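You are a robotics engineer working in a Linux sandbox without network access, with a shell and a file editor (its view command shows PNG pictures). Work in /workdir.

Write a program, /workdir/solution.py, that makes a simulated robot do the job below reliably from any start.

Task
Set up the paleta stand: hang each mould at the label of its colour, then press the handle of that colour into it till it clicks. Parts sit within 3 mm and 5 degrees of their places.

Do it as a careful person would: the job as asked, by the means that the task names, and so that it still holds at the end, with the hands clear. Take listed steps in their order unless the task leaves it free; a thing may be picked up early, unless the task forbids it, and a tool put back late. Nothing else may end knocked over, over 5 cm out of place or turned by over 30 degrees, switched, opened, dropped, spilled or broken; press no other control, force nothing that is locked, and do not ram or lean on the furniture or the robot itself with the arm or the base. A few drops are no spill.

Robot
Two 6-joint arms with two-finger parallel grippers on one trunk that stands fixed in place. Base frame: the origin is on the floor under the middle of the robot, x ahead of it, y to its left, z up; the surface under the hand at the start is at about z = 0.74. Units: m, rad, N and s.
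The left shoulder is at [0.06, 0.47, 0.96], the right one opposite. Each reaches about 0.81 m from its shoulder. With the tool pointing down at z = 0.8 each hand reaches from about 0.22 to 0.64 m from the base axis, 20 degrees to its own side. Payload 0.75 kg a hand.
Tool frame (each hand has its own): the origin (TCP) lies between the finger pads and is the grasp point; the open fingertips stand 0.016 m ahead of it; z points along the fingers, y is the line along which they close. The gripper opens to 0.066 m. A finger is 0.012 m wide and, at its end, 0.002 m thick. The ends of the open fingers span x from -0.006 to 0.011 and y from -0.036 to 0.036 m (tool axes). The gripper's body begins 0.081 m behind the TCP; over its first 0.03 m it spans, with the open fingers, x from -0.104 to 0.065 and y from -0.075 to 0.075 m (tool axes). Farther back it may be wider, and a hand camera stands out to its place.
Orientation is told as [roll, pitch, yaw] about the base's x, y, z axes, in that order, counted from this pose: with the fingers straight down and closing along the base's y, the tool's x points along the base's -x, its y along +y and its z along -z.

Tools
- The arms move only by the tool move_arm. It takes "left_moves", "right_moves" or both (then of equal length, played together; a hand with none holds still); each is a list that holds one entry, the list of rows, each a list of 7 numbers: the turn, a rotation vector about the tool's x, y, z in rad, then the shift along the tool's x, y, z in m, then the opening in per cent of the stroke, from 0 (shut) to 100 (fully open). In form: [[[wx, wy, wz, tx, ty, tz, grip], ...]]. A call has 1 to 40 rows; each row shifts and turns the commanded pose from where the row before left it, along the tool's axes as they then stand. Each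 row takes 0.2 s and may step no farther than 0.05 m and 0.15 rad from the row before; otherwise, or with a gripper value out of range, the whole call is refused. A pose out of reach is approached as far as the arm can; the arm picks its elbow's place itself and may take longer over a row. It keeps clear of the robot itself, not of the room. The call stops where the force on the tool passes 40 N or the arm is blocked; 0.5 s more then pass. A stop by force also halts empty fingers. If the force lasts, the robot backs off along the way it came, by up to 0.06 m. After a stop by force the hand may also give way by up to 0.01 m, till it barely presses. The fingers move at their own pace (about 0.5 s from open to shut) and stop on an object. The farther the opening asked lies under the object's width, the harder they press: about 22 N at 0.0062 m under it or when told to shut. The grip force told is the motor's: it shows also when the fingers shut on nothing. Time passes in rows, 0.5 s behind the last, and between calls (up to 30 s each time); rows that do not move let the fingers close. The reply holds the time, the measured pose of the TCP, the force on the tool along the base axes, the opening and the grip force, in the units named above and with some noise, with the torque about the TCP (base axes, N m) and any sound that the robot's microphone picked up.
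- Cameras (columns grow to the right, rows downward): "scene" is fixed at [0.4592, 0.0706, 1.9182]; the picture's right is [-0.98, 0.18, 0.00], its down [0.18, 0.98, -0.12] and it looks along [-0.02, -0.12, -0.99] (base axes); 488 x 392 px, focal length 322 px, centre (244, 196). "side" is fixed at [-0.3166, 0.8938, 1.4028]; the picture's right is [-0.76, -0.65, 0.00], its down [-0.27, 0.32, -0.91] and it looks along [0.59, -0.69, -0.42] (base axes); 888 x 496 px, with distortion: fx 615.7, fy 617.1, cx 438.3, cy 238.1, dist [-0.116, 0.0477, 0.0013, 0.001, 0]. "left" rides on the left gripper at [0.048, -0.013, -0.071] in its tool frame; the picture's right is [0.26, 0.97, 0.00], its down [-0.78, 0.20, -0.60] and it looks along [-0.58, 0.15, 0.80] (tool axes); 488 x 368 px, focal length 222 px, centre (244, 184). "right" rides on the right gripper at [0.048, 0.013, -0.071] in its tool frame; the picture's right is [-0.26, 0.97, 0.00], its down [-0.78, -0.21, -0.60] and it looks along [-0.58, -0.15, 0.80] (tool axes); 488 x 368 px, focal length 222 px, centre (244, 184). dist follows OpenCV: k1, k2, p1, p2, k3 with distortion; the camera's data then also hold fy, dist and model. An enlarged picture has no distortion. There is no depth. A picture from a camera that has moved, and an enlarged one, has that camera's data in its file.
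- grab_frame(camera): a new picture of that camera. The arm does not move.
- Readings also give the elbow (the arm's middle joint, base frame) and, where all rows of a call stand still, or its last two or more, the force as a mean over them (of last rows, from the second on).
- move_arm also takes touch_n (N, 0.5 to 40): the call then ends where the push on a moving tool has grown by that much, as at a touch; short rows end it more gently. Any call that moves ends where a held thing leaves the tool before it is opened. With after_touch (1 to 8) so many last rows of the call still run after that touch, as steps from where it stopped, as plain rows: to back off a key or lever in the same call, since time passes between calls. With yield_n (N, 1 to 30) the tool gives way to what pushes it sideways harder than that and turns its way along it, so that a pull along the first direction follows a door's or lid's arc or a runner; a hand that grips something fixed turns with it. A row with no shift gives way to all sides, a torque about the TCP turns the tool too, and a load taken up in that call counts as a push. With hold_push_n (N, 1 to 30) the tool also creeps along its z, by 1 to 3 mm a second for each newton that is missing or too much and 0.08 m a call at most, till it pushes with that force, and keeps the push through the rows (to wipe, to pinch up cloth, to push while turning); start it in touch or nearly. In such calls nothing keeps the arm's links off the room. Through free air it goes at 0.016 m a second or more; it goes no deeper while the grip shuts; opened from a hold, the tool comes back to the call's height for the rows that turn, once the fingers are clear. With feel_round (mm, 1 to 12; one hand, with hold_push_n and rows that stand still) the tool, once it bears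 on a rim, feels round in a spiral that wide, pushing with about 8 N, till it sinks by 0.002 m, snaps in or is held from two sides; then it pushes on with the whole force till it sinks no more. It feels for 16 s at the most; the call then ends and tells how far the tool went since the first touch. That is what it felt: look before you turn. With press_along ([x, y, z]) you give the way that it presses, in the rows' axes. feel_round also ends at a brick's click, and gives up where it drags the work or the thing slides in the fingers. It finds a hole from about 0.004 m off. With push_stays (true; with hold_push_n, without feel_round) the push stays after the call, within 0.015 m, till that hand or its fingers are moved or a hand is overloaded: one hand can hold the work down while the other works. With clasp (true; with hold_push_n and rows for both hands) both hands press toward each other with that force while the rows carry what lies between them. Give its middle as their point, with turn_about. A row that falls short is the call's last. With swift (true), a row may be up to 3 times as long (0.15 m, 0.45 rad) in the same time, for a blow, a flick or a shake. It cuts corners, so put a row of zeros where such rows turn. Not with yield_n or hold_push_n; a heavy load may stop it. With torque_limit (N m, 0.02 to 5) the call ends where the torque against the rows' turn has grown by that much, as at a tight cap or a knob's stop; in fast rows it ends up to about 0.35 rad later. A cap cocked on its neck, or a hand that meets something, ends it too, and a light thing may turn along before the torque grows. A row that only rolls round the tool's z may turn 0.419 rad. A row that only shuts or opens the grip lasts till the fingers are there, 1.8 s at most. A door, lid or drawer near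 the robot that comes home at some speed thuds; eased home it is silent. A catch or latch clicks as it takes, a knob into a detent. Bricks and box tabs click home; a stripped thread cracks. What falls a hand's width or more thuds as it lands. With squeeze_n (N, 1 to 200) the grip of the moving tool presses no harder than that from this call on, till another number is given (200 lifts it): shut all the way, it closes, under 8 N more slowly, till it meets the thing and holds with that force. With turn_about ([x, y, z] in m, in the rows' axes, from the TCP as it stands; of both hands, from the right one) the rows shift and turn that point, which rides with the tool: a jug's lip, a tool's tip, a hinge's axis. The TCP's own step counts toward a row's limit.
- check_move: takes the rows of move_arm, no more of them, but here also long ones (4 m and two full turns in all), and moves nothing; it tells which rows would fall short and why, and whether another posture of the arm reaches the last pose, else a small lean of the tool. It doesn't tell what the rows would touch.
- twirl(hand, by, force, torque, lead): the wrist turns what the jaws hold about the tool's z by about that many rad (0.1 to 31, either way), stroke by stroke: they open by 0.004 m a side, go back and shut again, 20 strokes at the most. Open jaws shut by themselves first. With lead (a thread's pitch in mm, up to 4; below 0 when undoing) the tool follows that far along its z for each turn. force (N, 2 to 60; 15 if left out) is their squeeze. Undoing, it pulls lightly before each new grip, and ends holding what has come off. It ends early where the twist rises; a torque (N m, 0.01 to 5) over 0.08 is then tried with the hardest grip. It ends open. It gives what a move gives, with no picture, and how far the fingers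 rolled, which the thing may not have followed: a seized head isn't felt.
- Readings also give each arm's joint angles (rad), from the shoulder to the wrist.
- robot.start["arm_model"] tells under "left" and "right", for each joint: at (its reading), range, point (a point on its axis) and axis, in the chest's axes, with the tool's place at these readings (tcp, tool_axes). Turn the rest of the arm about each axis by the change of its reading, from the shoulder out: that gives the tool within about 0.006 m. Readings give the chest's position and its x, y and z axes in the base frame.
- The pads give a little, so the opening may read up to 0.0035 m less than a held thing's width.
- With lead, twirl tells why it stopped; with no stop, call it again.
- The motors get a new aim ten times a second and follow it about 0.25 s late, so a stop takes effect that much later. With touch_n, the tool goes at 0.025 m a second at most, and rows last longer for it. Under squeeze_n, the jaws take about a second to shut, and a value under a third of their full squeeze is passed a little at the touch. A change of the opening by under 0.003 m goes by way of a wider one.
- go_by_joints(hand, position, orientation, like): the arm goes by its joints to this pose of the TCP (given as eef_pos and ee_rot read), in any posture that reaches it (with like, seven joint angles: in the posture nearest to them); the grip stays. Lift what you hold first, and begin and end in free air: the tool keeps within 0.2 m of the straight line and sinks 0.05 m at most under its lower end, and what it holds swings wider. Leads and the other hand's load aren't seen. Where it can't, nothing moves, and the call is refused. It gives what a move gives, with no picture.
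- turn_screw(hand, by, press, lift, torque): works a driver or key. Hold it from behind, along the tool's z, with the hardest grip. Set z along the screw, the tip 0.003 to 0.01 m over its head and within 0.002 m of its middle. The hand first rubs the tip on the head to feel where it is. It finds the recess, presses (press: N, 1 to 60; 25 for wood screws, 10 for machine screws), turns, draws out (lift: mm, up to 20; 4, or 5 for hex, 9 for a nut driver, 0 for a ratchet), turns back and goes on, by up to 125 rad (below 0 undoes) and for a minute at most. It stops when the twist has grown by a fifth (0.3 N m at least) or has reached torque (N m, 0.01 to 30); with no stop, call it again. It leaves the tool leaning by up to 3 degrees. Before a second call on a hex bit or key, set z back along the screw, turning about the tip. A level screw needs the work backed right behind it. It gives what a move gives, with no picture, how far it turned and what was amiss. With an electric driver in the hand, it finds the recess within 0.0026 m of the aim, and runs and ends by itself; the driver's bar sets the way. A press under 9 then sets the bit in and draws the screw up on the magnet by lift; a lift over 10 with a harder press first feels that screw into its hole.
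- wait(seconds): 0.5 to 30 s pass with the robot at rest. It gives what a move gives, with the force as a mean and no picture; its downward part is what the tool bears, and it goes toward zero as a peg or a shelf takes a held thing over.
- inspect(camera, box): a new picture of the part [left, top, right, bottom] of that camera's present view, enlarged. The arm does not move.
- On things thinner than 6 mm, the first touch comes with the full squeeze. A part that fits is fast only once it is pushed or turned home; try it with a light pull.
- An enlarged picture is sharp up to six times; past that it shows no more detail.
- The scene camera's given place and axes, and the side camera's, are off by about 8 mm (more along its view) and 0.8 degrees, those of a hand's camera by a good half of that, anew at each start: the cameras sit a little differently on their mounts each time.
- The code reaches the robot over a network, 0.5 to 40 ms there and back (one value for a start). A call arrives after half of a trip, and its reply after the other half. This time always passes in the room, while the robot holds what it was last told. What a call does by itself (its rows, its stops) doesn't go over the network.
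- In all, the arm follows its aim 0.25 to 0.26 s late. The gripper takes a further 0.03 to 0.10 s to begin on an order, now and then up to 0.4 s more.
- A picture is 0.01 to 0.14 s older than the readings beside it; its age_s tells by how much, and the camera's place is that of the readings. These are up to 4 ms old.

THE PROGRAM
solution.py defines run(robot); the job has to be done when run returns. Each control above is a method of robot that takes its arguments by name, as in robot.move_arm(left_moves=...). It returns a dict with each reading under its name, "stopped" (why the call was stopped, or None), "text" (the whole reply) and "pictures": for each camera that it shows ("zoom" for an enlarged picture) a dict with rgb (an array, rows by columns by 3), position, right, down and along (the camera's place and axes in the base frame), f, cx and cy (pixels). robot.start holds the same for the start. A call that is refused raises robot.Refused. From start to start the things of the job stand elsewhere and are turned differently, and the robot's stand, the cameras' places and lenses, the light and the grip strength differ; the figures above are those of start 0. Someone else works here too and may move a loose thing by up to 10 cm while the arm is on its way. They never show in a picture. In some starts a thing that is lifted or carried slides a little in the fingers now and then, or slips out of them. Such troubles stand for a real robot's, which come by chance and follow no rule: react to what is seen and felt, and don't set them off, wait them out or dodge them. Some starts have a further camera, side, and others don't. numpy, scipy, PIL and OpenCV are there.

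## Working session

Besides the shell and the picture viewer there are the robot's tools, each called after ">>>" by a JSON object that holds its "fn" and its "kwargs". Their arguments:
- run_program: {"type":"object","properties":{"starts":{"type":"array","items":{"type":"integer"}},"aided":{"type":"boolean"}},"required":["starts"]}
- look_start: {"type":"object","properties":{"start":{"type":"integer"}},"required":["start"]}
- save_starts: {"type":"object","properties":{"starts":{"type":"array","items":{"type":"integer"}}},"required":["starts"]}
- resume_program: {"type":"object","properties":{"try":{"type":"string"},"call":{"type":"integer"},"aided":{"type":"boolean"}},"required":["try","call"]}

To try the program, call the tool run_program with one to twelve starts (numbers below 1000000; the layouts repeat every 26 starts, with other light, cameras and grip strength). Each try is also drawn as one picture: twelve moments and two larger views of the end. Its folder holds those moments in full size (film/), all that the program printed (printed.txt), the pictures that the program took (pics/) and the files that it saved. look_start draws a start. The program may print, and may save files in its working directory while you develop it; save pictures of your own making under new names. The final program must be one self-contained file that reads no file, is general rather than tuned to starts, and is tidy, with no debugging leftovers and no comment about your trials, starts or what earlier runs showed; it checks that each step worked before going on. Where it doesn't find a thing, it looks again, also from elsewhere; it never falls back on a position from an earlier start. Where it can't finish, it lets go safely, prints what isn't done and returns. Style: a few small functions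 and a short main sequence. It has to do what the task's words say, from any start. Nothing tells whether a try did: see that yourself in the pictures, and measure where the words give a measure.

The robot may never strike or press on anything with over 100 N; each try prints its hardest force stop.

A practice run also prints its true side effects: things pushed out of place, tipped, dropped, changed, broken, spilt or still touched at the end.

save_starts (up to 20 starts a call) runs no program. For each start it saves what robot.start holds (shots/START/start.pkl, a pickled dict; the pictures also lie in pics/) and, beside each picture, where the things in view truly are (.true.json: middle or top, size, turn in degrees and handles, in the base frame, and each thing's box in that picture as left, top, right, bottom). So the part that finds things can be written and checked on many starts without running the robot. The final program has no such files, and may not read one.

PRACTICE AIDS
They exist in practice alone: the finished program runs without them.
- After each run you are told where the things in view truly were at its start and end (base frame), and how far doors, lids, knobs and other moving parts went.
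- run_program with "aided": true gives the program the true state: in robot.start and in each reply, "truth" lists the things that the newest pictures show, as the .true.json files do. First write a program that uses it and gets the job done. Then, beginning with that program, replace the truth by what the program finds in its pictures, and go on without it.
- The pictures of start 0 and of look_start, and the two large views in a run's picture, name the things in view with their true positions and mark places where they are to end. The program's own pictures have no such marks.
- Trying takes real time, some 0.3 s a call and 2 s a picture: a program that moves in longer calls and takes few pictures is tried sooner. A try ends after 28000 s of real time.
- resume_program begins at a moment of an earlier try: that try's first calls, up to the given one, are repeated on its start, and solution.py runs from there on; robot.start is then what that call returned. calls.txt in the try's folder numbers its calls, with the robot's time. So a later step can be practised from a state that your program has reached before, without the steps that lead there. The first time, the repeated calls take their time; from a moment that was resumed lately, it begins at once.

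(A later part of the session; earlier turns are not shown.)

```bash
cd /workdir/dev; cat h_act.py
```

```text
# ---------------------------------------------------------------- looking with a hand

def find_mount(arm, picture):
    """Finds where the camera truly sits on the hand, from the fingers in its picture."""
    fingers = Shape([FINGER[0] * [1, side, 1] + Y * side * arm.told("opening") / 2 for side in (1, -1)], spacing=2 * MM)
    fingers.weight *= fingers.points[:, 2] > -26 * MM
    doubt = spread(0.3, (3.5, 3.5, 8), arm.told_mount, fingers.centre)
    found = fit(View(picture, arm.told_mount), fingers, "black", np.eye(4), doubt, 200)
    if found.share() > 0.7:
        arm.mount = inv(found.pose) @ arm.told_mount


def likely_poses(arm, world, view, count=4000):
    """Poses in which the load may have come to sit between the fingers: a few that match its colour best."""
    part, usual, tip = arm.load, GRASPS[arm.load.shape], shift(*FINGERTIP)
    odds = np.exp(-abs(usual.widths - arm.told("opening")) / (3 * MM))
    slides = spin(1, world.chance.normal(0, 0.3, count))
    slides[:, :3, 3] = world.chance.normal(0, [8 * MM, 0, 8 * MM], (count, 3))
    poses = arm.tool() @ tip @ slides @ inv(usual.poses[world.chance.choice(len(odds), count, p=odds / odds.sum())] @ tip)
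    absent = np.full(view.rgb.shape[:2], -0.7, np.float32)
    for finger, pose in arm.fingers(arm.tool()):
        paint(absent, view, apply(pose, finger.corners), -0.1)
    image = np.maximum(2 * view.mask(part.colour) - 1, absent)[::4, ::4]

    def match(pose):
        canvas = np.zeros(image.shape, np.float32)
        for solid in part.shape.solids:
            paint(canvas, view, apply(pose, solid), 1, lambda pixels: pixels / 4)
        return (canvas * image).sum()

    kept = []
    for pose in sorted(poses, key=match, reverse=True)[:200]:
        if len(kept) < 12 and all(miss(pose, other @ way, 1) > 9 * MM for other in kept for way in WAYS_ROUND):
            kept.append(pose)
    return kept


def check_load(arm, world, view):
    """Finds how the load sits between the fingers, where it may have slid or swung."""
    part, tool = arm.load, arm.tool()
    pinch, held = tool @ shift(*FINGERTIP - 5 * MM * Z), tool @ arm.grip
    world.aim_view(view, arm, part)
    view.alike = [(t.shape, t.pose) for t in world.riders(world.stand) if t.colour == part.colour and t.pose is not None]

    def attempt(guess, size):
        doubt = spread(np.multiply((1, 2, 1), size), (1.3 * size, 0.6, 1.3 * size), pinch, apply(guess, part.shape.centre))
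        return fit(view, CLOSE_UP[part.shape], part.colour, guess, doubt)

    found = attempt(held, 1)
    if found.share() < 0.9:
        found = max(found, attempt(held, 4), key=lambda f: f.score() + 4 * (f is found))
    if found.share() < 0.78:
        swung = [pinch @ turn(Y * rad(swing)) @ inv(pinch) @ held for swing in (-18, 18, -36, 36, -55, 55, -75, 75)]
        others = [attempt(attempt(pose, 4).pose, 1.5) for pose in swung + likely_poses(arm, world, view)]
        better = [f for f in others if f.share() > np.clip(0.8, found.share() + 0.1, found.share() + 0.3)]
        found = max([found, *better], key=lambda f: f.score() + 10 * (f is found) - 150 * miss(held, f.pose, 1))
    if found.share() < (0.68 if part.shape is MOULD else 0.45):
        raise Trouble(f"the {part.name} is not seen in the hand")
    arm.grip = inv(tool) @ found.pose
    if miss(held, found.pose, 1) > 0.017:
        raise Trouble(f"the {part.name} has slid in the fingers")
    return found


def allow_for_motion(arm, world):
    """Adds the doubt that comes with the arm's motion since its last look, and with what it may have touched."""
    moved = min(norm(arm.joints - arm.looked_from), 1.5)
    world.loosen(arm, np.diag(np.r_[rad([0.1, 0.1, 0.1, 0.3, 0.3, 0.3]), [1 * MM] * 3] ** 2) * (0.1 + moved))
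    arm.looked_from = arm.joints
    points = apply(arm.tool(), np.vstack([HAND_POINTS + HAND_OPENS * arm.told("opening"), load_points(arm)]))
    touched = {t.carrier or t for t in world.things if t.pose is not None and distance(points, [(t.shape, t.pose)]).min() < 6 * MM}
    for thing in touched:
        world.loosen(thing, spread(1, 0.7) if thing in world.parts else spread((0.1, 0.1, 0.5), (1.5, 1.5, 0.1)))


def load_points(arm):
    return apply(arm.grip, PART_POINTS[arm.load.shape]) if arm.load else np.zeros((0, 3))


def look(arm, world, target=None, picture=None):
    """Brings the arm's offsets, the things in view and its load's place in the hand into line with a new picture."""
    view = View(picture or arm.picture())
    allow_for_motion(arm, world)
    for thing in world.things[1:]:
        if thing is not target and thing.pose is not None and norm(thing.middle()[:3, 3] - arm.camera()[:3, 3]) < 0.45:
            found = world.compare(arm, view, thing)
            if found.due > 40 and found.share() > 0.78:
                world.accept(arm, thing, found)
                thing.seen_close |= found.share() > 0.88
            elif found.due > 40 and found.share() < 0.35 and not thing.carrier:
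                thing.seen_close = False
    if target:
        expected = target.middle()
        locate(world, arm, view, target)
        if target.pose is None or miss(expected, target.middle()) > 0.015:
            raise Trouble(f"the {target.name} is not where it was")
        target.seen_close = True
    if arm.load:
        check_load(arm, world, view)
    return view


# ---------------------------------------------------------------- moving

CLEARANCE = 0.02
PARKED = {"left": np.array([0.6, -0.62, 1.85, 0, 2.0, 0]), "right": np.array([-0.3, -0.62, 1.85, 0, 2.0, 0])}


def route(arm, world, goal):
    """Joint readings that lead to the goal clear of everything, with a load always over the table.

    Near its two ends the way may be as tight as they are.
    """
    obstacles = world.obstacles() + [world.by_the_wall]
    opening, load = max(arm.opening, arm.told("opening")), load_points(arm)
    ends = np.array([arm.joints, goal])
    tips, had = arm.frames(ends)[-1][:, :3, 3], room(arm, ends, opening, obstacles, 2 * CLEARANCE, load)

    @functools.lru_cache(None)
    def free(a, b, widening):
        joints = np.linspace(a, b, 2 + int(abs(np.subtract(b, a)) @ [35, 35, 30, 12, 14, 8]))
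        points = arm.frames(joints)[-1][:, :3, 3]
        away = norm(points[:, None] - tips, axis=2)
        needed = np.minimum((had - MM + widening * away).min(1), CLEARANCE)
        over = world.on_table(points, 0.02) | (away.min(1) < 0.06) | (not arm.load)
        out = outreach(joints).min() > min(LEAST_OUTREACH, outreach(ends).min() - MM)
        return out and over.all() and (room(arm, joints, opening, obstacles, 2 * CLEARANCE, load) > needed).all()

    def vias(end, size):
        tool = arm.frames(end)[-1]
        lifts = [0.15 * Z * size, *world.chance.uniform([-0.12, -0.12, 0.03], [0.12, 0.12, 0.25], (6, 3)) * size]
        raised = arm.solve(np.array([shift(*lift) @ tool for lift in lifts]))[int(end[4] < 0)]
        bends = world.chance.uniform([-0.3, -1.1, -0.6, 0, -1.3, 0], [0.8, -0.1, 0.7, 0, 0.5, 0], (6, 6)) * size
        bent = end + bends * [SENSE[arm.side][0], 1, 1, 1, np.sign(end[4]), 1]
        points = [end, *raised[abs(raised - end).max(1) < 1.5], *np.clip(bent, *(LIMITS + [[0.05], [-0.05]]))]
        return list(map(tuple, points))

    for widening, size in itertools.product((0.2, 0.1, 0.05), (0.4, 0.7, 1)):
        ways = [list(dict.fromkeys([tuple(ends[0]), a, b, tuple(goal)]))
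                for a, b in itertools.product(vias(ends[0], size), vias(goal, size))]
        for way in sorted(ways, key=lambda way: abs(np.diff(way, axis=0) * [3, 3, 2, 1, 1, 1]).max(1, initial=0).sum()):
            legs = list(zip(way, way[1:]))
            if all(free(*leg, widening) for leg in legs[:1] + legs[:0:-1]):
                return np.array(way[1:])
    raise Trouble(f"the {arm.side} arm finds no free way")


def park(arm, world):
    if abs(arm.joints - PARKED[arm.side]).max() > 0.15:
        arm.swing(route(arm, world, PARKED[arm.side]))


def travel(arm, world, goal):
    for other in world.arms:
        if other is not arm:
            park(other, world)
    arm.swing(route(arm, world, goal))


def viewpoint(arm, world, point):
    """The best found of the places from which the hand's camera sees a point: a mark, and the joint readings."""
    tips, rolls = world.chance.normal(0, 0.3, (2, 600)), world.chance.uniform(-np.pi, np.pi, 600)
    away = world.chance.uniform(0.19, 0.33, 600)
    cameras = spin(0, tips[0]) @ spin(1, tips[1]) @ spin(2, rolls) @ turn(X * np.pi)
    cameras[:, :3, 3] = point - cameras[:, :3, 2] * away[:, None]
    marks, joints = reach(arm, cameras @ turn(-0.25 * X) @ inv(arm.mount), 0 * Z)
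    joints = joints[:, 2]
    marks -= 15 * away + 2 * norm(tips, axis=0) + 0.3 * abs(joints - arm.joints).sum(1)
    sight = point + (cameras[:, None, :3, 3] - point) * np.linspace(0.15, 0.8, 20)[:, None]
    marks -= 3 * (distance(sight, world.placed(), 0.01).min(1) < 3 * MM)
    able = np.flatnonzero(np.isfinite(marks))
    able = able[room(arm, joints[able], OPEN, world.obstacles(), 0.04, load_points(arm)) > 0.035]
    return max(zip(marks[able], joints[able]), key=lambda item: item[0], default=(-np.inf, None))


def peek(world, point):
    """Takes the hand that can do it best to where it sees a point, and looks. Gives the arm and its view."""
    mark, joints, arm = max(((*viewpoint(arm, world, point), arm) for arm in world.arms), key=lambda item: item[0])
    if joints is None:
        raise Trouble("no hand can look there")
    arm.opening = OPEN
    travel(arm, world, joints)
    return arm, look(arm, world)


def approach(arm, world, tool, lift, stroke, target):
    """Travels to a stroke of the work at a tool pose (a function), stopping short of it to look."""
    def strokes():
        mark, joints = reach(arm, tool()[None], lift)
        if not np.isfinite(mark[0]):
            raise Trouble(f"the {arm.side} arm cannot get there")
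        return joints[0]

    near = strokes()[stroke]
    gaps = (0, 0.015, 0.03, 0.06) if arm.load else (0.06, 0.03, 0)
    poses = [shift(0, 0, up) @ arm.frames(near)[-1] @ shift(0, 0, -back) for back in gaps for up in gaps]
    joints = arm.solve(np.array(poses))[int(near[4] < 0)]
    joints = joints[abs(joints - near).max(1) < 0.9]
    travel(arm, world, joints[room(arm, joints, arm.opening, world.obstacles(), 0.035, load_points(arm)).round(4).argmax()])
    look(arm, world, target)
    travel(arm, world, strokes()[stroke])


def settle(arm, world, goal, within, target):
    """Moves and looks in turn till the tool is that close to its goal: a function, as it shifts with what is seen."""
    upward = 0.3 if arm.load else 0.7
    for attempt in range(4):
        arm.glide(goal(), within, upward)
        look(arm, world, target)
        if arm.grounded or miss(arm.tool(), goal(), upward) < (1.3 + 0.3 * attempt) * within:
            return
    if miss(arm.tool(), goal(), upward) > 3 * within:
        raise Trouble(f"the {arm.side} hand does not get into place")


# ---------------------------------------------------------------- handling

def patiently(world):
    return contextlib.suppress(Trouble, world.robot.Refused, np.linalg.LinAlgError)


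def best_opening(arm, world, part, way):
    """The opening that leaves most play round the part without coming close to anything else."""
    joints = reach(arm, (part.pose @ way.grasp)[None], 0 * Z)[1][0, :3]

    def mark(opening):
        return (room(arm, joints, opening, [(part.shape, part.pose)], 0.01).min() + 0.1 * opening
                + 3 * room(arm, joints, opening, world.obstacles(part), 6 * MM).min())

    return max(np.minimum(way.width + np.arange(9, 26, 4) * MM, OPEN), key=mark)


def pick(world, part, way):
    """Takes hold of a part as planned and lifts it clear."""
    arm, lift = way.arm, way_out(part, world.obstacles(part))
    arm.opening = best_opening(arm, world, part, way)
    part.vain_grasps.append(part.pose @ way.grasp)
    approach(arm, world, lambda: part.pose @ way.grasp, lift, 0, part)
    look(arm, world, part)
    if not rate_pick(arm, part, Grasps(way.grasp[None], np.array([way.width]), 0), world.obstacles(part))[0] > way.pick_mark - 8:
        raise Trouble(f"there is less room at the {part.name} than it seemed")
    for back, within in ((0.016, 2 * MM), (0, 1.5 * MM)):
        settle(arm, world, lambda: part.pose @ way.grasp @ shift(0, 0, -back), within, part)
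    lift, arm.width = way_out(part, world.obstacles(part)), way.width
    arm.set_opening(0)
    if abs(arm.told("opening") + MM - way.width) > 4.5 * MM or arm.told("opening") < MM:
        raise Trouble(f"the fingers missed the {part.name}")
    off = gap(np.eye(4), inv(arm.tool()) @ part.pose @ way.grasp)
    arm.load, arm.grip = part, nudged(np.eye(4), off * [0, 1, 0, 1, 0, 1]) @ inv(way.grasp)
    arm.deliveries, part.picks, part.vain_grasps = 0, part.picks + 1, []
    world.forget(part)
    arm.shift_by(lift)
    look(arm, world)


def lower(arm, world, place, stages, target):
    """Brings the load over a place (a function that gives its pose) and down by stages (height, how exactly)."""
    def tool(height=0):
        return shift(0, 0, height) @ place() @ inv(arm.grip)

    approach(arm, world, tool, Z * stages[0][0], 4, target)
    look(arm, world, target)
    for height, within in stages:
        if miss(arm.tool(), tool(height), 0.3) > within:
            settle(arm, world, lambda: tool(height), within, target)
    return tool


def let_go(arm, world):
    """Opens the fingers a little, draws them back along themselves and looks."""
    part, pose = arm.load, arm.tool() @ arm.grip
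    arm.load = None
    world.place(part, pose, spread(4, 3), arm)
    arm.set_opening(arm.width + 7 * MM)
    arm.shift_by(-BACK * arm.tool()[:3, 2])


def lay_down(arm, world, rest):
    part = arm.load
    tool = lower(arm, world, lambda: rest, [(OVER_REST, 8 * MM), (0.012, 3 * MM)], None)
    arm.follow(arm.line(tool(1.5 * MM)))
    let_go(arm, world)
    world.place(part, rest, spread(6, (5, 5, 2)), arm)
    look(arm, world, part)


def set_down(arm, world):
    """Puts a load, however it sits in the hand, gently on a free spot of the table."""
    spots = world.chance.uniform([world.front, -0.6, TABLE + 0.04], [0.7, 0.45, TABLE + 0.04], (600, 3))
    tools = spin(1, world.chance.normal(0, 0.3, 600)) @ spin(2, world.chance.uniform(-np.pi, np.pi, 600)) @ turn(X * np.pi)
    tools[:, :3, 3] = spots
    marks, joints = reach(arm, tools, 0.1 * Z)
    marks += 100 * distance(spots, world.placed(), 0.1) - 20 * ~world.on_table(spots, 0.1)
    with patiently(world):
        travel(arm, world, joints[marks.argmax(), 4])
    with patiently(world):
        arm.creep(shift(0, 0, TABLE + 0.04 - arm.tool()[2, 3]) @ arm.tool())
    part = arm.load
    let_go(arm, world)
    world.forget(part)
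    raise Trouble(f"the {part.name} had to be set down")


def hang(arm, world, way):
    """Lowers the mould in the hand into its slot and checks that it hangs there."""
    mould = arm.load
    tool = lower(arm, world, lambda: world.seat(mould) @ way, [(OVER_SEAT - 6 * MM, 2.2 * MM), (0.03, 1.3 * MM)], world.stand)
    arm.creep(tool(3 * MM))
    let_go(arm, world)
    world.place(mould, world.seat(mould), spread(2, 2), world.stand)
    look(arm, world, mould)
    if not mould.carrier:
        raise Trouble(f"the {mould.name} is not seen to hang straight")


def press(arm, world, way):
    """Lowers the handle in the hand into its mould and presses till it clicks."""
    handle, arm.clicked = arm.load, False
    tool = lower(arm, world, lambda: world.seat(handle) @ way, [(OVER_SEAT - 4 * MM, 4 * MM), (0.025, 1.3 * MM)], world.stand)
    arm.glide(tool(0.011), MM, 0.3)
    path = arm.line(tool(-0.016), 2 * MM)
    for piece in [path[:5], *path[5:, None]]:
        arm.follow(piece)
        if arm.clicked or (arm.tool() - arm.frames(piece[-1])[-1])[2, 3] > 8 * MM:
            break
    if not arm.clicked:
        arm.feel_down(16)
    arm.send([arm.at_ease()])
    if not arm.clicked:
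        raise Trouble(f"the {handle.name} did not click")
    let_go(arm, world)
    world.fasten(handle)
    look(arm, world, handle)


def deliver(arm, world, rest=None):
    """Takes the part in the hand to its seat if it can go there now; else lays it down, by choice at this rest."""
    part = arm.load
    arm.deliveries += 1
    if arm.deliveries > 5 or world.stand.pose is None:
        return set_down(arm, world)
    held = Grasps(inv(arm.grip)[None], np.array([arm.width]), np.zeros(1))
    marks = rate_seat(arm, world, part, held)[:, 0]
    if rest is None and marks.max() > -16 and part in due_parts(world) and arm.deliveries < 4:
        return (hang if part.shape is MOULD else press)(arm, world, WAYS_ROUND[marks.argmax()])
    if rest is None or rate(arm, rest @ held.poses, held.widths + 6 * MM, Z * OVER_REST, world.obstacles())[0] < -12:
        rest = best_rest(arm, world, part, held, held.marks, both_ways(RESTS[part.shape]))[2]
    if rest is None:
        rest = best_rest(arm, world, part, held, held.marks, tilted_rests(part.shape, held))[2]
    return set_down(arm, world) if rest is None else lay_down(arm, world, rest)
```

```bash
cd /workdir/dev; cat f_world.py g_survey.py g_find.py
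```

```text
# ---------------------------------------------------------------- the table and what is on it

class Thing:
    """A shape with its colour and, once it has been seen, its pose."""

    def __init__(self, shape, colour=None, name=""):
        self.shape, self.colour, self.name = shape, colour, name
        self.pose = self.carrier = None
        self.seen_close, self.troubles, self.picks, self.vain_grasps = False, 0, 0, []

    def middle(self):
        return self.pose @ shift(*self.shape.centre)

    def camera(self):
        return self.pose

    def motion(self, point):
        return lever(self.middle()[:3, 3], point)

    def correct(self, step):
        if self.pose is not None:
            self.pose = nudged(self.middle(), step) @ shift(*-self.shape.centre)


class World:
    """The arms, the scene camera and the things, with one covariance for all that is unsure about them."""

    def __init__(self, robot):
        self.robot, self.arms, self.chance = robot, [Arm(robot, side) for side in SHOULDER], np.random.default_rng(0)
        self.stand, self.holder = Thing(STAND, None, "stand"), Thing(HOLDER, None, "holder")
        self.board, self.leaflet = Thing(BOARD, None, "board"), Thing(LEAFLET, "white", "leaflet")
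        self.moulds = {colour: Thing(MOULD, colour, f"{colour} mould") for colour in COLOURS}
        self.handles = {colour: Thing(HANDLE, colour, f"{colour} handle") for colour in COLOURS}
        self.parts = [*self.moulds.values(), *self.handles.values()]
        self.things = [self.leaflet, self.stand, self.holder, self.board, *self.parts]
        self.task, self.overview, self.edges_seen = self.stand, None, []
        self.eye = Thing(Shape([block(-1, 1, -1, 1, -1, 1)]))
        owners = [*self.arms, self.eye, *self.things]
        ends = np.cumsum([0] + [9 if owner in self.arms else 6 for owner in owners])
        self.span = {owner: slice(a, b) for owner, a, b in zip(owners, ends, ends[1:])}
        self.doubt = np.zeros((ends[-1], ends[-1]))
        for arm in self.arms:
            self.loosen(arm, np.diag(np.r_[rad([1, 1.2, 1.2, 2.5, 2.5, 2.5]), [3 * MM] * 3] ** 2))
        self.eye.pose = camera_pose(robot.start["pictures"]["scene"])
        self.loosen(self.eye, spread(0.6, (6, 6, 14), self.eye.pose))
        self.set_table(0.3, -0.62)

    def set_table(self, front, right):
        """Takes the table's edges; a wall may stand at its right end and a loaded table at its left."""
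        self.front, self.right, self.left = front, right, right + TABLE_LENGTH
        top = TABLE / MM
        self.fixed = [(Shape([solid], spacing=1), np.eye(4)) for solid in (
            block(0, 1200, -900, 900, 600, top - 2), block(-300, 187, -630, 630, 700, 835),
            block(-60, 165, 365, 575, 830, 850), block(-60, 165, -575, -365, 830, 850),
            block(-20, 135, 400, 540, 830, 1010), block(-20, 135, -540, -400, 830, 1010),
            block(-220, -90, -60, 60, 830, 2000), block(-500, 1200, -1000, right / MM - 15, 0, 2000),
            block(200, 1200, self.left / MM + 20, 1200, 600, top + 55))]
        self.by_the_wall = (Shape([block(-500, 1200, -1000, right / MM + 25, top + 150, 2000)], spacing=1), np.eye(4))

    def on_table(self, points, margin):
        x, y = points[..., 0], points[..., 1]
        return (x > self.front + margin) & (x < 0.95 - margin) & (y > self.right + margin) & (y < self.left - margin)

    def placed(self, but=None):
        """Shapes and poses of the things that stand somewhere, all but one."""
        return [(t.shape, t.pose) for t in self.things if t is not but and t.pose is not None]

    def obstacles(self, but=None):
        return self.fixed + self.placed(but)

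    def seat(self, part):
        """Where a part belongs: a mould in its slot, a handle on its mould."""
        mould = self.moulds[part.colour]
        return mould.pose if part is not mould and mould.carrier else self.stand.pose @ SEATS[part.colour]

    def in_seat(self, part):
        return self.stand.pose is not None and min(miss(part.pose @ way, self.seat(part)) for way in WAYS_ROUND) < 3.5 * MM

    def riders(self, thing):
        return [part for part in self.parts if part.carrier is thing]

    def fasten(self, part):
        """Takes a part to be in its seat, so that it goes wherever the stand goes."""
        part.carrier = self.stand
        self.place(part, self.stand.pose @ SEATS[part.colour], spread(0.6, (0.5, 0.5, 0.3), self.stand.pose), self.stand)

    def loosen(self, owner, doubt):
        """Adds to the doubt about an arm or a thing, and about all that this thing carries."""
        effect = np.eye(len(self.doubt))[:, self.span[owner]]
        for rider in self.riders(owner):
            effect[self.span[rider]] = owner.motion(rider.middle()[:3, 3])
        self.doubt += effect @ doubt @ effect.T

    def place(self, thing, pose, doubt, by=None):
        """Gives a thing a new pose, which has that doubt of its own and shares the doubt of what it is placed by."""
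        thing.pose = pose
        mixing = np.eye(len(self.doubt))
        mixing[self.span[thing]] = 0
        if by is not None:
            mixing[self.span[thing], self.span[by]] = by.motion(thing.middle()[:3, 3])
        self.doubt = mixing @ self.doubt @ mixing.T
        self.doubt[self.span[thing], self.span[thing]] += doubt
        for rider in self.riders(thing):
            self.fasten(rider)

    def forget(self, thing):
        for lost in (thing, *self.riders(thing)):
            lost.pose, lost.seen_close = None, False
        thing.carrier = None

    def relation(self, eye, thing):
        """How all that is unsure shifts a thing as one camera sees it."""
        rows = np.zeros((6, len(self.doubt)))
        rows[:, self.span[thing]], rows[:, self.span[eye]] = np.eye(6), -eye.motion(thing.middle()[:3, 3])
        return rows

    def aim_view(self, view, eye, but=None):
        """Puts the view at its camera's place, with all that may hide a thing from it."""
        view.pose, view.hiders, view.alike = eye.camera(), self.placed(but), []
        for arm in self.arms if eye is self.eye else [eye]:
            view.hiders += arm.fingers(arm.tool()) + (arm.body() if eye is self.eye else [])
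            if arm.load not in (None, but):
                view.hiders.append((arm.load.shape, arm.tool() @ arm.grip))

    def compare(self, eye, view, thing, starts=60):
        """Fits a thing in a view, as far from its pose as the doubts allow."""
        self.aim_view(view, eye, thing)
        rows = self.relation(eye, thing)
        return fit(view, thing.shape, thing.colour, thing.pose, rows @ self.doubt @ rows.T, starts)

    def accept(self, eye, thing, found):
        """Takes a fit as true: the cameras and the things share out the error as their doubts say."""
        rows, seen = self.relation(eye, thing), inv(eye.camera()) @ found.pose
        doubt = rows @ self.doubt @ rows.T
        gain = self.doubt @ rows.T @ inv(doubt)
        step = gain @ gap(thing.middle(), found.pose @ shift(*thing.shape.centre))
        self.doubt -= gain @ (doubt - found.doubt) @ gain.T
        for owner, span in self.span.items():
            owner.correct(step[span])
        thing.pose = eye.camera() @ seen


def overview(robot, picture):
    """The scene camera's picture, with the table in it put together from enlarged pictures."""
    view = View(picture)
    times = int(np.clip(round(norm(view.pose[:3, 3] - [0.45, 0, TABLE]) / view.f / MM), 2, 4))
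    grid = np.array([[x, y, TABLE] for x in np.arange(0.24, 0.75, 0.02) for y in np.arange(-0.62, 0.5, 0.02)])
    pixels, tile = view.project(grid), view.size / times
    rgb = cv2.resize(picture["rgb"], None, fx=times, fy=times, interpolation=cv2.INTER_CUBIC)
    for corner in np.unique(pixels[view.inside(pixels)] // tile, axis=0) * tile:
        box = np.r_[corner, np.minimum(corner + tile, view.size)].tolist()
        zoom = robot.inspect(camera="scene", box=box)["pictures"]["zoom"]
        scale = times * view.f / zoom["f"]
        to_whole = np.c_[np.eye(2) * scale, (view.centre + 0.5) * times - 0.5 - View(zoom).centre * scale]
        back = cv2.warpAffine(rgb, to_whole, zoom["rgb"].shape[1::-1], None, cv2.WARP_INVERSE_MAP, cv2.BORDER_REPLICATE)
        wanted, had = (cv2.GaussianBlur(image + np.float32(1), (0, 0), 4 * times) for image in (back, zoom["rgb"]))
        evened = (zoom["rgb"] * wanted / had).clip(0, 255).astype(np.uint8)
        cv2.warpAffine(evened, to_whole, rgb.shape[1::-1], rgb, cv2.INTER_LINEAR, cv2.BORDER_TRANSPARENT)
    return {**picture, "rgb": rgb, **{key: picture[key] * times for key in ("f", "cx", "cy")}}


def table_edges(view):
    """Where the table's front edge and its right end lie."""
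    xs, ys = np.arange(0.15, 0.8, 0.005), np.arange(-0.9, 0.75, 0.005)
    pixels = view.project(np.stack(np.broadcast_arrays(xs[:, None], ys, TABLE), -1))
    rgb, seen = sample(view.rgb, pixels) + 0.03, view.inside(pixels)
    warmth = np.median((rgb[..., 0] - rgb[..., 2])[:, abs(ys + 0.1) < 0.45], axis=1)
    front = xs[(warmth > 0.7 * np.percentile(warmth, 75)).argmax()]
    change = np.minimum(norm(np.log(rgb[:, 4:] / rgb[:, :-4]), axis=2), 0.25) * seen[:, 4:] * seen[:, :-4]
    steps, span = change[xs > front].sum(0) / (seen[xs > front, 2:-2].sum(0) + 10), round(TABLE_LENGTH / 0.005)
    return front, ys[2 + (steps[:-span] + steps[span:]).argmax()]


# ---------------------------------------------------------------- finding things

def upright(height, axis=X, degrees=0):
    return shift(0, 0, TABLE + height * MM) @ turn(axis * rad(degrees))


FLAT, FIRM, LEANING = spread((0.05, 0.05, 5), (10, 10, 0.2)), spread((1.5, 1.5, 6), (6, 6, 1.5)), spread(8, (6, 6, 5))
STANCES = {
    **{shape: [(upright(0), FLAT)] for shape in (STAND, HOLDER, BOARD)},
    LEAFLET: [(upright(10, X, 59), spread((1, 1, 4), (15, 15, 3)))],
    MOULD: [*((pose, FIRM) for pose in (*RESTS[MOULD], upright(88), upright(0, X, 180), upright(25.5, X, 90))),
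            (upright(19, X, 90), LEANING)],
    HANDLE: [*((pose, FIRM) for pose in (*RESTS[HANDLE], lying(HANDLE, X, 78), upright(85.5))),
             *((pose, LEANING) for pose in (lying(HANDLE, X, 90), lying(HANDLE, X, 105), lying(HANDLE, Y, 90), upright(66),
                                            upright(66, X, 15), upright(66, Y, 15)))],
}


def paint(canvas, view, points, value, warp=lambda pixels: pixels):
    if (apply(inv(view.pose), points)[:, 2] > 0).any():
        pixels = warp(view.project(points)).clip(-4000, 4000)
        cv2.fillConvexPoly(canvas, cv2.convexHull((pixels * 16).astype(np.int32)), value, shift=4)


def evidence(world, view, thing, colour):
    """For each pixel: up to 1 where a colour shows that nothing else explains, -1 where it is plainly absent."""
    unsure = 0.85 * np.max([view.mask(other) for other in COLOURS], 0) * (colour == "teal") - 1
    for shape, pose in view.hiders:
        for solid in shape.solids:
            if apply(pose, solid)[:, 2].max() > TABLE + 0.015:
                paint(unsure, view, apply(pose, solid), -0.15)
    explained = np.zeros(unsure.shape, np.uint8)
    others = [(t, t.pose) for t in world.things if thing not in (t, t.carrier) and t.pose is not None]
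    for other, pose in others + [(arm.load, arm.tool() @ arm.grip) for arm in world.arms if arm.load]:
        alike = other.colour == colour or other is world.leaflet or (other is world.stand and colour == "white")
        for points in other.shape.solids if alike else [p for p, tint in other.shape.outlines if tint == colour]:
            paint(explained, view, apply(pose, points), 1)
    return np.where(cv2.dilate(explained, np.ones((5, 5))), np.float32(-0.15), np.maximum(2 * view.mask(colour) - 1, unsure))


def patches(world, view, image, radius, count=6):
    """The places over the table round which the most evidence lies, at most one within that radius."""
    xs, ys = np.arange(world.front, 0.95, 0.002), np.arange(world.right, world.left - 0.04, 0.002)
    points = np.stack(np.broadcast_arrays(xs[:, None], ys, TABLE + 0.03), -1)
    pixels = view.project(points)
    density = cv2.GaussianBlur(sample(image, pixels).clip(0) * view.inside(pixels), (0, 0), 0.3 * radius / 0.002)
    spots, least = [], max(0.01, 0.05 * density.max())
    while density.max() > least and len(spots) < count:
        spots.append(points.reshape(-1, 3)[density.argmax()])
        density[norm(points - spots[-1], axis=2) < 0.9 * radius] = 0
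    return spots


def layers(world, thing, colour):
    """The faces and solids of a thing that show a colour (1), and those that may hide it (0), in painting order."""
    faces = [(points, 1) for points, tint in thing.shape.outlines if tint == colour]
    if not faces:
        return [(solid, 1) for solid in thing.shape.solids]
    above = [(solid, 0) for solid in thing.shape.solids if solid[:, 2].max() > faces[0][0][0, 2] + MM]
    riders = [(apply(SEATS[part.colour], solid), 1) for part in world.riders(thing) if part.colour == colour
              for solid in part.shape.solids if solid[:, 2].min() > -0.03]
    return faces + above + riders


def stencil(view, painted, pose, warp):
    """Where a thing in this pose shows a colour (1), with a fringe in which it should not (below 0)."""
    canvas = np.zeros((69, 69), np.float32)
    for points, value in painted:
        paint(canvas, view, apply(pose, points), value, warp)
    return 1.4 * canvas - 0.4 * cv2.dilate(canvas, np.ones((5, 5)))


def candidates(world, view, thing, count=16):
    """The stances (pose and doubt), among all there are, in which a thing's colours best match the picture."""
    shape, ranked = thing.shape, []
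    colours = [thing.colour] if thing.colour else [tint for _, tint in shape.outlines if tint not in (None, "white")]
    images = {colour: evidence(world, view, thing, colour) for colour in colours}
    for spot in patches(world, view, np.max(list(images.values()), 0), shape.radius):
        middle = view.project(spot)
        scale = 28 * norm(spot - view.pose[:3, 3]) / view.f / shape.radius
        warp = np.c_[np.eye(2) * scale, 54 - middle * scale]
        crops = {colour: cv2.warpAffine(cv2.blur(image, (int(1 / scale) + 1,) * 2), warp, (109, 109), borderValue=-0.15)
                 for colour, image in images.items()}
        for stance, doubt in STANCES[shape]:
            found = []
            for angle in rad(np.arange(0, 360, 7.5)):
                pose = turn(Z * angle) @ stance
                centre = apply(pose, shape.centre)
                pose = shift(*view.on_level(middle, centre[2]) - centre) @ pose
                scores = sum(cv2.matchTemplate(crop, stencil(
                    view, layers(world, thing, colour), pose, lambda pixels: (pixels - middle) * scale + 34), cv2.TM_CCORR)
                    for colour, crop in crops.items())
                _, score, _, corner = cv2.minMaxLoc(scores)
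                there = view.on_level(middle + (np.array(corner) - 20) / scale, centre[2])
                found.append((score, shift(*there - apply(pose, shape.centre)) @ pose, doubt))
            ranked += [f for k, f in enumerate(found) if f[0] > max(found[k - 1][0], found[(k + 1) % len(found)][0], 0)]
    return [item[1:] for item in sorted(ranked, key=lambda item: -item[0]) if world.on_table(item[1][:3, 3], -0.04)][:count]


def merit(world, thing, found):
    """Counts outline that was found, less what is missing and how far a part would float or be sunk."""
    astray = 0
    if thing.shape in PART_POINTS:
        points = apply(found.pose, PART_POINTS[thing.shape])
        clear = distance(points, [item for item in world.obstacles() if item[0] not in PART_POINTS])
        stick = (PART_POINTS[thing.shape][:, 2] < -6 * MM) & (thing.shape is HANDLE)
        afloat = clear[stick].min() if stick.any() and found.pose[2, 2] > 0.8 else clear.min()
        astray = max(afloat, -2 * clear[~stick].min(), TABLE - points[:, 2].min(), 3 * MM)
    return found.score() - astray / MM


def may_be_seated(world, eye, view, thing):
    """Whether a part could be in its seat; for a handle, whether a hand sees that something covers its mould's mouth."""
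    if thing not in world.parts or world.stand.pose is None:
        return False
    mould = world.moulds[thing.colour]
    if thing is mould or thing.carrier:
        return True
    pose, thing.pose = thing.pose, None
    covered = eye in world.arms and mould.carrier and world.compare(eye, view, mould).share() < 0.85
    thing.pose = pose
    return covered


def detect(world, eye, view, thing):
    """Looks for a thing all over a view. Gives the best fit's merit, the fit and the stance that it started from."""
    def attempt(pose, doubt, starts):
        world.place(thing, pose, doubt)
        found = world.compare(eye, view, thing, starts)
        thing.correct(gap(thing.middle(), found.pose @ shift(*thing.shape.centre)) * [0, 0, 1, 1, 1, 0])
        return merit(world, thing, found) + 0.06 * found.found * (doubt is FIRM), found, (thing.pose, doubt)

    doubt, poses = world.doubt.copy(), [t.pose for t in world.things]
    seat_open = may_be_seated(world, eye, view, thing)
    world.aim_view(view, eye, thing)
    stances = candidates(world, view, thing)
    if seat_open:
        stances.append((world.seat(thing), spread(4, 3)))
    tries = sorted((attempt(*stance, 24) for stance in stances), key=lambda t: -t[0])
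    tries += [attempt(*stance, 60) for _, _, stance in tries[:3]]
    world.doubt = doubt
    for other, pose in zip(world.things, poses):
        other.pose = pose
    return max(tries, key=lambda t: t[0], default=(-np.inf, None, None))


def track(world, eye, view, thing):
    """Fits a thing where it is thought to be or, if that is plainly better, as if it had been nudged from there."""
    here, doubt = world.compare(eye, view, thing), world.doubt.copy()
    if here.share() < 0.85 and here.due > 20 and not thing.carrier:
        world.loosen(thing, spread(8, (6, 6, 2)) if thing in world.parts else FLAT)
        if eye in world.arms:
            world.loosen(eye, np.diag(np.repeat([0, 3 * MM], [6, 3]) ** 2))
        nudged_fit = world.compare(eye, view, thing)
        if nudged_fit.share() > here.share() + 0.08 and nudged_fit.score() > here.score() + 6:
            return nudged_fit
        world.doubt = doubt
    return here


def locate(world, eye, view, thing):
    """Confirms a thing's pose in a view, or finds the thing anew, or forgets a pose that is plainly wrong.

    A part in its seat is given up only if it is plainly seen elsewhere. Tells whether the thing was seen.
    """
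    here = None if thing.pose is None else track(world, eye, view, thing)
    enough = 0.45 if thing.carrier else 0.6 if thing.seen_close and eye is world.eye else 0.8
    if here is None or (here.due > 20 and here.share() < enough):
        mark, found, stance = detect(world, eye, view, thing)
        needed = 10 if here is None else max(merit(world, thing, here), 25 * bool(thing.carrier)) + 15
        plain = mark > needed and found.share() > (0.72 if thing.colour == "white" else 0.62)
        if plain and not (thing.carrier and norm(gap(thing.pose, found.pose)[3:]) < 0.02):
            thing.carrier, thing.seen_close, here = None, False, found
            world.place(thing, *stance)
    if here is not None and here.share() > 0.5 and here.found > 12:
        world.accept(eye, thing, here)
        if thing.shape is MOULD and not thing.carrier and world.in_seat(thing):
            world.fasten(thing)
        return True
    if here is not None and here.share() < 0.4 and here.due > 30 and not thing.carrier:
        world.forget(thing)
    return False
```

```bash
cd /workdir/dev; cat pl1.py; cat par.sh; cat z_log.py | head -90
```

```text
from lib import use
use('a_geom','b_shapes','c_fit','d_kin','e_plan','f_world','truth','dbg')
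class Rb: pass
def mkworld(s):
    rb=Rb();rb.start=pickle.load(open(f'/workdir/shots/{s}/start.pkl','rb'));w=World(rb);P=pickle.load(open(f'/workdir/tmp/det{s}.pkl','rb'))
    w.set_table(*P['table'])
    for t in w.things: t.pose=P[t.name]
    return w
def desc(G,wd): 
    return 'w%d p%d'%(wd*1000,np.degrees(np.arccos(np.clip(-G[2,2],-1,1))))+('^' if G[2,0]>0 else 'v')
if __name__=='__main__':
  for s in map(int,sys.argv[1:]):
    w=mkworld(s);out=[];t0=time.time()
    for grp in (w.moulds,w.handles):
        for c in ('pink','yellow','green','white'):
            p=grp[c];o=c[0].upper() if grp is w.handles else c[0]
            for k in range(4):
                m,a,G,wd,pl,_=plan(w,p)
                if not np.isfinite(m): o+=' FAIL';break
                o+=' %s%.0f %s'%(a.side[0],m,desc(G,wd))
                if pl is None:break
                p.pose=pl;o+=' >'
            p.pose=w.seat(p);out.append(o)
    print(s,'%.0fs'%(time.time()-t0),' | '.join(out),flush=True)
#!/bin/bash
# par.sh script args... : splits args over two processes
export OMP_NUM_THREADS=1 OPENBLAS_NUM_THREADS=1
s=$1; shift; a=("$@"); h=$(( (${#a[@]}+1)/2 ))
python3 $s "${a[@]:0:$h}" > /workdir/tmp/o1 2>&1 & python3 $s "${a[@]:$h}" > /workdir/tmp/o2 2>&1; wait; cat /workdir/tmp/o1 /workdir/tmp/o2


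import pickle,time,traceback,sys,builtins
np.set_printoptions(precision=1,suppress=True,linewidth=200)
def dg(v): return np.r_[np.degrees(v[:3]),v[3:]*1000].round(1)
LOG=[];TXT=[];STATE={}
def say(*a): TXT.append(' '.join(map(str,a)))
def print(*a,**k):
    say('!!',*a);builtins.print('L%d'%len(LOG),*[str(x)[:90] for x in a],**k);STATE['n']=STATE.get('n',0)+1
    if STATE['n']>=10 and isinstance(a[0],Exception): raise RuntimeError('too many')
def ab(t): return ''.join(w[0] for w in t.name.split()) if ' ' in t.name else t.name[:2]
FITS=[]
_compare=World.compare
def compare(self,eye,view,thing,starts=60):
    f=_compare(self,eye,view,thing,starts)
    if not STATE.get('det') and f.due>20: FITS.append('%s:%d/%d'%(ab(thing),f.found,f.due))
    return f
World.compare=compare
_detect=detect
def detect(world,eye,view,thing):
    STATE['det']=1
    try: r=_detect(world,eye,view,thing)
    finally: STATE['det']=0
    FITS.append('[%s %s]'%(ab(thing),'%d/%d m%d'%(r[1].found,r[1].due,r[0]) if r[1] else '-'));return r
_check=check_load
def check_load(arm,world,view):
    g=arm.grip;f=_check(arm,world,view);FITS.append('load:%d/%d d%s'%(f.found,f.due,dg(gap(g,inv(arm.tool())@f.pose))));return f
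def rel(world,arm,truth):
    T={t['name']:t for t in truth};out=''
    p=arm.load or world.task
    if p.shape not in PART_POINTS or world.stand.pose is None: return ''
    t=T.get(p.name.replace(' ',' paleta '));s=T.get('paleta stand')
    P=arm.tool()@arm.grip if arm.load else p.pose
    if t is None or P is None: return ''
    c=apply(P,p.shape.centre);e=(c-t['centre'])*1000
    out='E%s tilt %.0f/%.0f'%(e.round(0),np.degrees(np.arccos(np.clip(P[2,2],-1,1))),t['tilt'])
    if s is not None and arm.load: out+=' rel%s'%(e-(world.stand.middle()[:3,3]-s['centre'])*1000).round(0)
    return out
def snapshot(world,pic,pose,arm=None,truth=None):
    LOG.append(dict(truth=truth,pic={**pic,'rgb':cv2.imencode('.jpg',pic['rgb'],[1,97,cv2.IMWRITE_JPEG_SAMPLING_FACTOR,cv2.IMWRITE_JPEG_SAMPLING_FACTOR_444])[1]},cam=pose,poses={t.name:t.pose for t in world.things},doubt=world.doubt.astype('f4'),table=(world.front,world.right),
      side=arm and arm.side,tool=arm and arm.tool(),load=arm and arm.load and arm.load.name,grip=arm and arm.grip,opening=arm and float(arm.told('opening')),joints=arm and arm.joints,offsets=arm and arm.offsets.copy(),mount=arm and arm.mount))
_look=look
def look(arm,world,target=None,picture=None):
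    if len(LOG)>260: raise RuntimeError('too long')
    reply={} if picture else arm.robot.grab_frame(camera=arm.side);p=picture or reply['pictures'][arm.side];before=arm.tool();t0=time.process_time();FITS.clear()
    try: return _look(arm,world,target,p)
    finally:
        snapshot(world,p,arm.camera(),arm,reply.get("truth"))
        say('L%d'%(len(LOG)-1),arm.side[0],'t%.0f'%arm.reply['time_s'],'d',dg(gap(before,arm.tool())),*FITS,rel(world,arm,reply.get('truth',[])),'%.1fs'%(time.process_time()-t0));FITS.clear()
_overview=overview
def overview(robot,p): STATE['ov']=_overview(robot,p);return STATE['ov']
_survey=survey
def survey(world):
    FITS.clear();_survey(world);snapshot(world,STATE['ov'],world.eye.pose);say('L%d'%(len(LOG)-1),'SURVEY',*FITS);FITS.clear()
_examine=examine
def examine(world,thing):
    try: _examine(world,thing)
    finally:
        if FITS: say('  examined',ab(thing),*FITS);FITS.clear()
_follow=Arm.follow
def follow(self,path):
    q0=self.joints
    try: _follow(self,path)
    finally:
        e=gap(self.frames(path[-1])[-1],self.tool())
        say('     mv %s %3.0f err'%(self.side[0],1000*norm(gap(self.frames(q0)[-1],self.tool())[3:])),dg(e),'q',np.round(self.joints,2).tolist() if abs(q0-self.joints).max()>.3 else '','F',self.told('ft_force'),'o%.1f'%(self.told('opening')*1000),*[l[:150] for l in self.reply['text'].split('\n') if not l.startswith(('left','right','chest','time','head','stops so'))])
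Arm.follow=follow
def desc(G,wd): return 'w%d p%d'%(wd*1000,np.degrees(np.arccos(np.clip(-G[2,2],-1,1))))+('^' if G[2,0]>0 else 'v')
_pick=pick
def pick(world,part,way):
    s='%s %s%.0f %s%s'%(ab(part),way.arm.side[0],way.mark,desc(way.grasp,way.width),'' if way.rest is None else '>');say('## pick',s,part.middle()[:3,3]*1000);STATE.setdefault('steps',[]).append(s.split()[0]+s.split()[1]+s[-1].strip('^v'))
    _pick(world,part,way)
def wrap(name):
    f=globals()[name]
    def g(*a,**k):
        say('##',name);return f(*a,**k)
    globals()[name]=g
for n in ('hang','press','lay_down','let_go','recover','peek'): wrap(n)
_run=run
def run(robot):
    t0=time.time()
    try: _run(robot)
    except Exception: say(traceback.format_exc());builtins.print(traceback.format_exc()[-300:])
    builtins.print(' '.join(STATE.get('steps',[])),'| looks',len(LOG),'cpu %.0f real %.0f'%(time.process_time(),time.time()-t0))
    open('log.txt','w').write('\n'.join(TXT));pickle.dump(LOG,open('log.pkl','wb'))
```

```bash
cd /workdir/dev; cat d_kin.py
```

```text
# ---------------------------------------------------------------- kinematics

SHOULDER = {"left": np.array([0.06, 0.47, 0.96]), "right": np.array([0.06, -0.47, 0.96])}
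KINK, UPPER, FOREARM, HAND = 0.05955, 0.3, 0.3, 0.1997
AXES = (2, 1, 1, 2, 1, 2)
LINKS = ((0, 0, 0), (0, 0, 0), (KINK, 0, UPPER), (0, 0, FOREARM), (0, 0, 0), (0, 0, 0))
LIMITS = np.array([[-2.95, -1.7, 0.36, -2.95, -1.73, -2.95], [2.95, 1.13, 3.0, 2.95, 2.1, 2.95]])
SENSE = {"left": np.array([-1, 1, 1, -1, 1, -1]), "right": np.ones(6)}
FINGERS_DOWN = np.diag([-1.0, 1.0, -1.0])
OPEN, LEAST_OUTREACH = 0.066, 0.125
SAG = np.array([0, 56, 15, 100, 50, 0])
FRICTION, LOADED_FRICTION = np.array([2.7, 12, 7, 2, 4, 2]), np.array([0, 20, 0, 60, 0, 0])


def spin(axis, angle):
    """Poses that turn about the x, y or z axis (0, 1, 2) by these angles."""
    i, j = (axis + 1) % 3, (axis + 2) % 3
    poses = np.tile(np.eye(4), np.shape(angle) + (1, 1))
    poses[..., i, i] = poses[..., j, j] = np.cos(angle)
    poses[..., j, i], poses[..., i, j] = np.sin(angle), -np.sin(angle)
    return poses


def chain(side, joints):
    """The frame of each joint, then that of the tool."""
    frames = [shift(*SHOULDER[side])]
    for k, (axis, link) in enumerate(zip(AXES, LINKS)):
        frames.append(frames[-1] @ shift(*link) @ spin(axis, joints[..., k]))
    return frames[1:] + [frames[-1] @ shift(0, 0, HAND)]


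def jacobian(side, joints, point):
    """Turn and shift of a point that rides on the tool, for a turn of each joint."""
    frames = chain(side, joints)
    return np.array([np.r_[f[:3, a], np.cross(f[:3, a], point - f[:3, 3])] for f, a in zip(frames, AXES)]).T


def postures(side, poses):
    """The joint angles for these tool poses, with the wrist bent one way and the other; nan if out of reach."""
    wrist = poses[..., :3, 3] - HAND * poses[..., :3, 2] - SHOULDER[side]
    upper, kink = np.hypot(KINK, UPPER), np.arctan2(KINK, UPPER)
    cosine = ((wrist ** 2).sum(-1) - upper ** 2 - FOREARM ** 2) / (2 * upper * FOREARM)
    bend = np.arccos(np.where(abs(cosine) <= 1, cosine, np.nan))
    lean = np.arctan2(norm(wrist[..., :2], axis=-1), wrist[..., 2])
    q1, q3 = np.arctan2(wrist[..., 1], wrist[..., 0]), bend + kink
    q2 = lean - np.arctan2(FOREARM * np.sin(bend), upper + FOREARM * cosine) - kink
    w = spin(1, -q2 - q3) @ spin(2, -q1) @ poses
    return np.stack([np.stack([q1, q2, q3, np.arctan2(s * w[..., 1, 2], s * w[..., 0, 2]),
                               s * np.arccos(np.clip(w[..., 2, 2], -1, 1)),
                               np.arctan2(s * w[..., 2, 1], -s * w[..., 2, 0])], -1) for s in (1, -1)])


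def outreach(joints):
    """How far the wrist is from the upright axis of the shoulder. Near that axis the force reading runs wild."""
    lean, bend = joints[..., 1], joints[..., 2]
    return KINK * np.cos(lean) + UPPER * np.sin(lean) + FOREARM * np.sin(lean + bend)


def slack(side, joints, way):
    """How far from their aims weight and friction leave the joints, when they have turned this way (1 or -1)."""
    frames = chain(side, joints)
    weight = frames[-1][:3, 3] - 0.11 * frames[-1][:3, 2]
    lever = -jacobian(side, joints, weight)[5]
    return (lever * SAG - way * (FRICTION + abs(lever) * LOADED_FRICTION)) * 0.001


def miss(a, b, upward=0.7):
    """One number for how far apart two poses are, in metres; their height counts by the share upward."""
    return norm(gap(a, b) * [0.05, 0.05, 0.05, 1, 1, upward])


class Trouble(Exception):
    """A step did not go as it should."""


class Arm:
    """One arm. Its offsets (of the six joints, then of its base) turn what it reads into where it truly is."""

    def __init__(self, robot, side):
        self.robot, self.side, self.opening = robot, side, OPEN
        self.offsets, self.way, self.bias = np.zeros(9), np.ones(6), np.zeros((2, 6))
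        self.load = self.grip = self.width = self.aim = None
        self.deliveries, self.in_step, self.clicked, self.grounded = 0, False, False, False
        self.read(robot.start)
        self.looked_from = self.joints
        self.told_mount = self.mount = inv(self.tool()) @ camera_pose(robot.start["pictures"][side])

    def told(self, name):
        return np.array(self.reply[f"{self.side}_{name}"])

    def read(self, reply):
        self.reply = reply
        self.clicked |= "snap" in reply.get("text", "")
        coarse = self.told("joint angles")[[0, 1, 3, 4, 5, 6]] * SENSE[self.side]
        axes = Rotation.from_euler("xyz", self.told("ee_rot")).as_matrix() @ FINGERS_DOWN
        fine = min(postures(self.side, frame(*axes.T, self.told("eef_pos"))), key=lambda joints: norm(joints - coarse))
        self.joints = fine if abs(fine - coarse).max() < 0.05 else coarse

    def picture(self):
        return self.robot.grab_frame(camera=self.side)["pictures"][self.side]

    def frames(self, joints):
        return [shift(*self.offsets[6:]) @ f for f in chain(self.side, joints + self.offsets[:6])]

    def tool(self):
        return self.frames(self.joints)[-1]

    def camera(self):
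        return self.tool() @ self.mount

    def fingers(self, tool):
        return [(shape, tool @ shift(*Y * side * self.told("opening") / 2)) for shape, side in zip(FINGERS, (1, -1))]

    def body(self):
        frames = self.frames(self.joints)
        return [(UPPER_ARM, frames[1]), (LOWER_ARM, frames[2]), (GRIPPER, frames[-1])]

    def motion(self, point):
        """How a change of the offsets moves a point that rides on the tool."""
        return np.c_[jacobian(self.side, self.joints + self.offsets[:6], point - self.offsets[6:]), np.eye(6)[:, 3:]]

    def correct(self, step):
        self.offsets += step

    def solve(self, poses):
        """Joint readings for these tool poses, with the wrist bent one way and the other; nan if there are none."""
        joints = postures(self.side, shift(*-self.offsets[6:]) @ poses) - self.offsets[:6]
        joints[~((joints > LIMITS[0]) & (joints < LIMITS[1])).all(-1)] = np.nan
        return joints

    def at_ease(self):
        """The aims that hold the arm where it is without pressing on anything."""
        return self.joints - slack(self.side, self.joints, 0)

    def sync(self, joints):
        """Goes to joints close by, which makes the commanded pose known."""
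        pose = chain(self.side, joints)[-1]
        self.read(self.robot.go_by_joints(
            hand=self.side, position=pose[:3, 3].tolist(), like=np.insert(joints * SENSE[self.side], 2, 0).tolist(),
            orientation=Rotation.from_matrix(pose[:3, :3] @ FINGERS_DOWN).as_euler("xyz").tolist()))
        self.aim, self.in_step = joints, True
        self.check_stop()

    def check_stop(self):
        if self.reply["stopped"]:
            self.aim, self.in_step = self.joints, False
            raise Trouble(f"the {self.side} arm was stopped: {self.reply['stopped']}")

    def rows(self, aim):
        """The rows that take the joints' aims straight to these. None ends with the wrist quite straight."""
        for count in itertools.count(1 + int(abs(aim - self.aim).max() / 0.2)):
            aims = np.linspace(self.aim, aim, count + 1)
            aims[1:, 4] = np.copysign(abs(aims[1:, 4]).clip(0.04), aims[1:, 4])
            poses = chain(self.side, aims)[-1]
            steps = np.array([gap(np.eye(4), step) for step in inv(poses[:-1]) @ poses[1:]])
            if norm(steps[:, :3], axis=1).max() < 0.149 and norm(steps[:, 3:], axis=1).max() < 0.049:
                self.aim = aims[-1]
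                return [[*step, 100 * self.opening / OPEN] for step in steps.tolist()]

    def send(self, aims):
        """Moves the joints' aims through these."""
        rows = [row for aim in aims for row in self.rows(aim)]
        for first in range(0, len(rows), 40):
            self.read(self.robot.move_arm(**{f"{self.side}_moves": [rows[first:first + 40]]}))
            self.check_stop()
            astray = first + 40 >= len(rows) and abs(self.joints - self.aim).max() > 0.5
            if astray or "as far as the arm can" in self.reply["text"]:
                self.sync(self.at_ease())
                raise Trouble(f"the {self.side} arm fell short")

    def set_opening(self, opening):
        self.opening = min(opening, OPEN)
        self.send([self.aim])

    def follow(self, path):
        """Moves the joints through a path, aiming past it by what weight and friction will take."""
        aims, last = [], self.joints
        for joints in path:
            self.way = np.where(abs(joints - last) > 0.0015, np.sign(joints - last), self.way)
            aims.append(joints - slack(self.side, joints, self.way) - np.where(self.way > 0, *self.bias))
            last = joints
        self.send(aims)

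    def swing(self, path):
        """Follows a long path, at whose end the friction is no longer what it was."""
        if not self.in_step:
            self.sync(self.at_ease())
        self.bias *= 0
        self.follow(path)

    def line(self, goal, step=0.015):
        """Joint readings along the straight way to this tool pose."""
        start = self.tool()
        whole = gap(start, goal)
        count = 1 + int(max(norm(whole[:3]) / 0.1, norm(whole[3:]) / step))
        poses = np.array([nudged(start, whole * (k + 1) / count) for k in range(count)])
        path = self.solve(poses)[int(self.joints[4] + self.offsets[4] < 0)]
        if not abs(np.diff([self.joints, *path], axis=0)).max() < 0.8:
            raise Trouble(f"the {self.side} arm has no straight way")
        return path

    def creep(self, goal):
        """Goes straight to a tool pose, bit by bit so as to stop early where something is in the way."""
        for joints in self.line(goal, 0.013):
            aim, start = self.frames(joints)[-1], self.tool()
            self.follow([joints])
            lag = gap(self.tool(), aim)[3:] * [1, 1, 0.65] @ unit(gap(start, aim)[3:])
            self.grounded, short = self.told("ft_force")[2] > 12, miss(self.tool(), goal, 1) > 6 * MM
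            if self.grounded:
                self.shift_by(2 * MM * Z)
            if lag > 7 * MM or self.grounded and short:
                raise Trouble(f"something is in the {self.side} hand's way")
            error = np.clip(self.joints - joints, -0.012, 0.012)
            self.bias = np.clip(self.bias + 0.7 * error * [self.way > 0, self.way < 0], -0.015, 0.015)

    def glide(self, goal, within, upward):
        """Creeps to a tool pose, and corrects till it is within that distance of it."""
        stops = []
        for _ in range(3):
            self.creep(goal)
            stops.append(self.tool())
            if self.grounded or miss(stops[-1], goal, upward) < within:
                return
        if miss(stops[-1], goal, 1) > 3.5 * MM and max(miss(stops[0], stop, 1) for stop in stops) < 1.5 * MM:
            raise Trouble(f"something holds the {self.side} hand back")

    def feel_down(self, force):
        """Presses straight down, feeling round for the way in."""
        self.read(self.robot.move_arm(**{f"{self.side}_moves": [[[0] * 6 + [100 * self.opening / OPEN]] * 2]},
                                      hold_push_n=force, feel_round=5, press_along=(-self.tool()[2, :3]).tolist()))
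        self.aim, self.in_step = self.joints, False

    def shift_by(self, vector, step=0.015):
        self.follow(self.line(shift(*vector) @ self.tool(), step))
```

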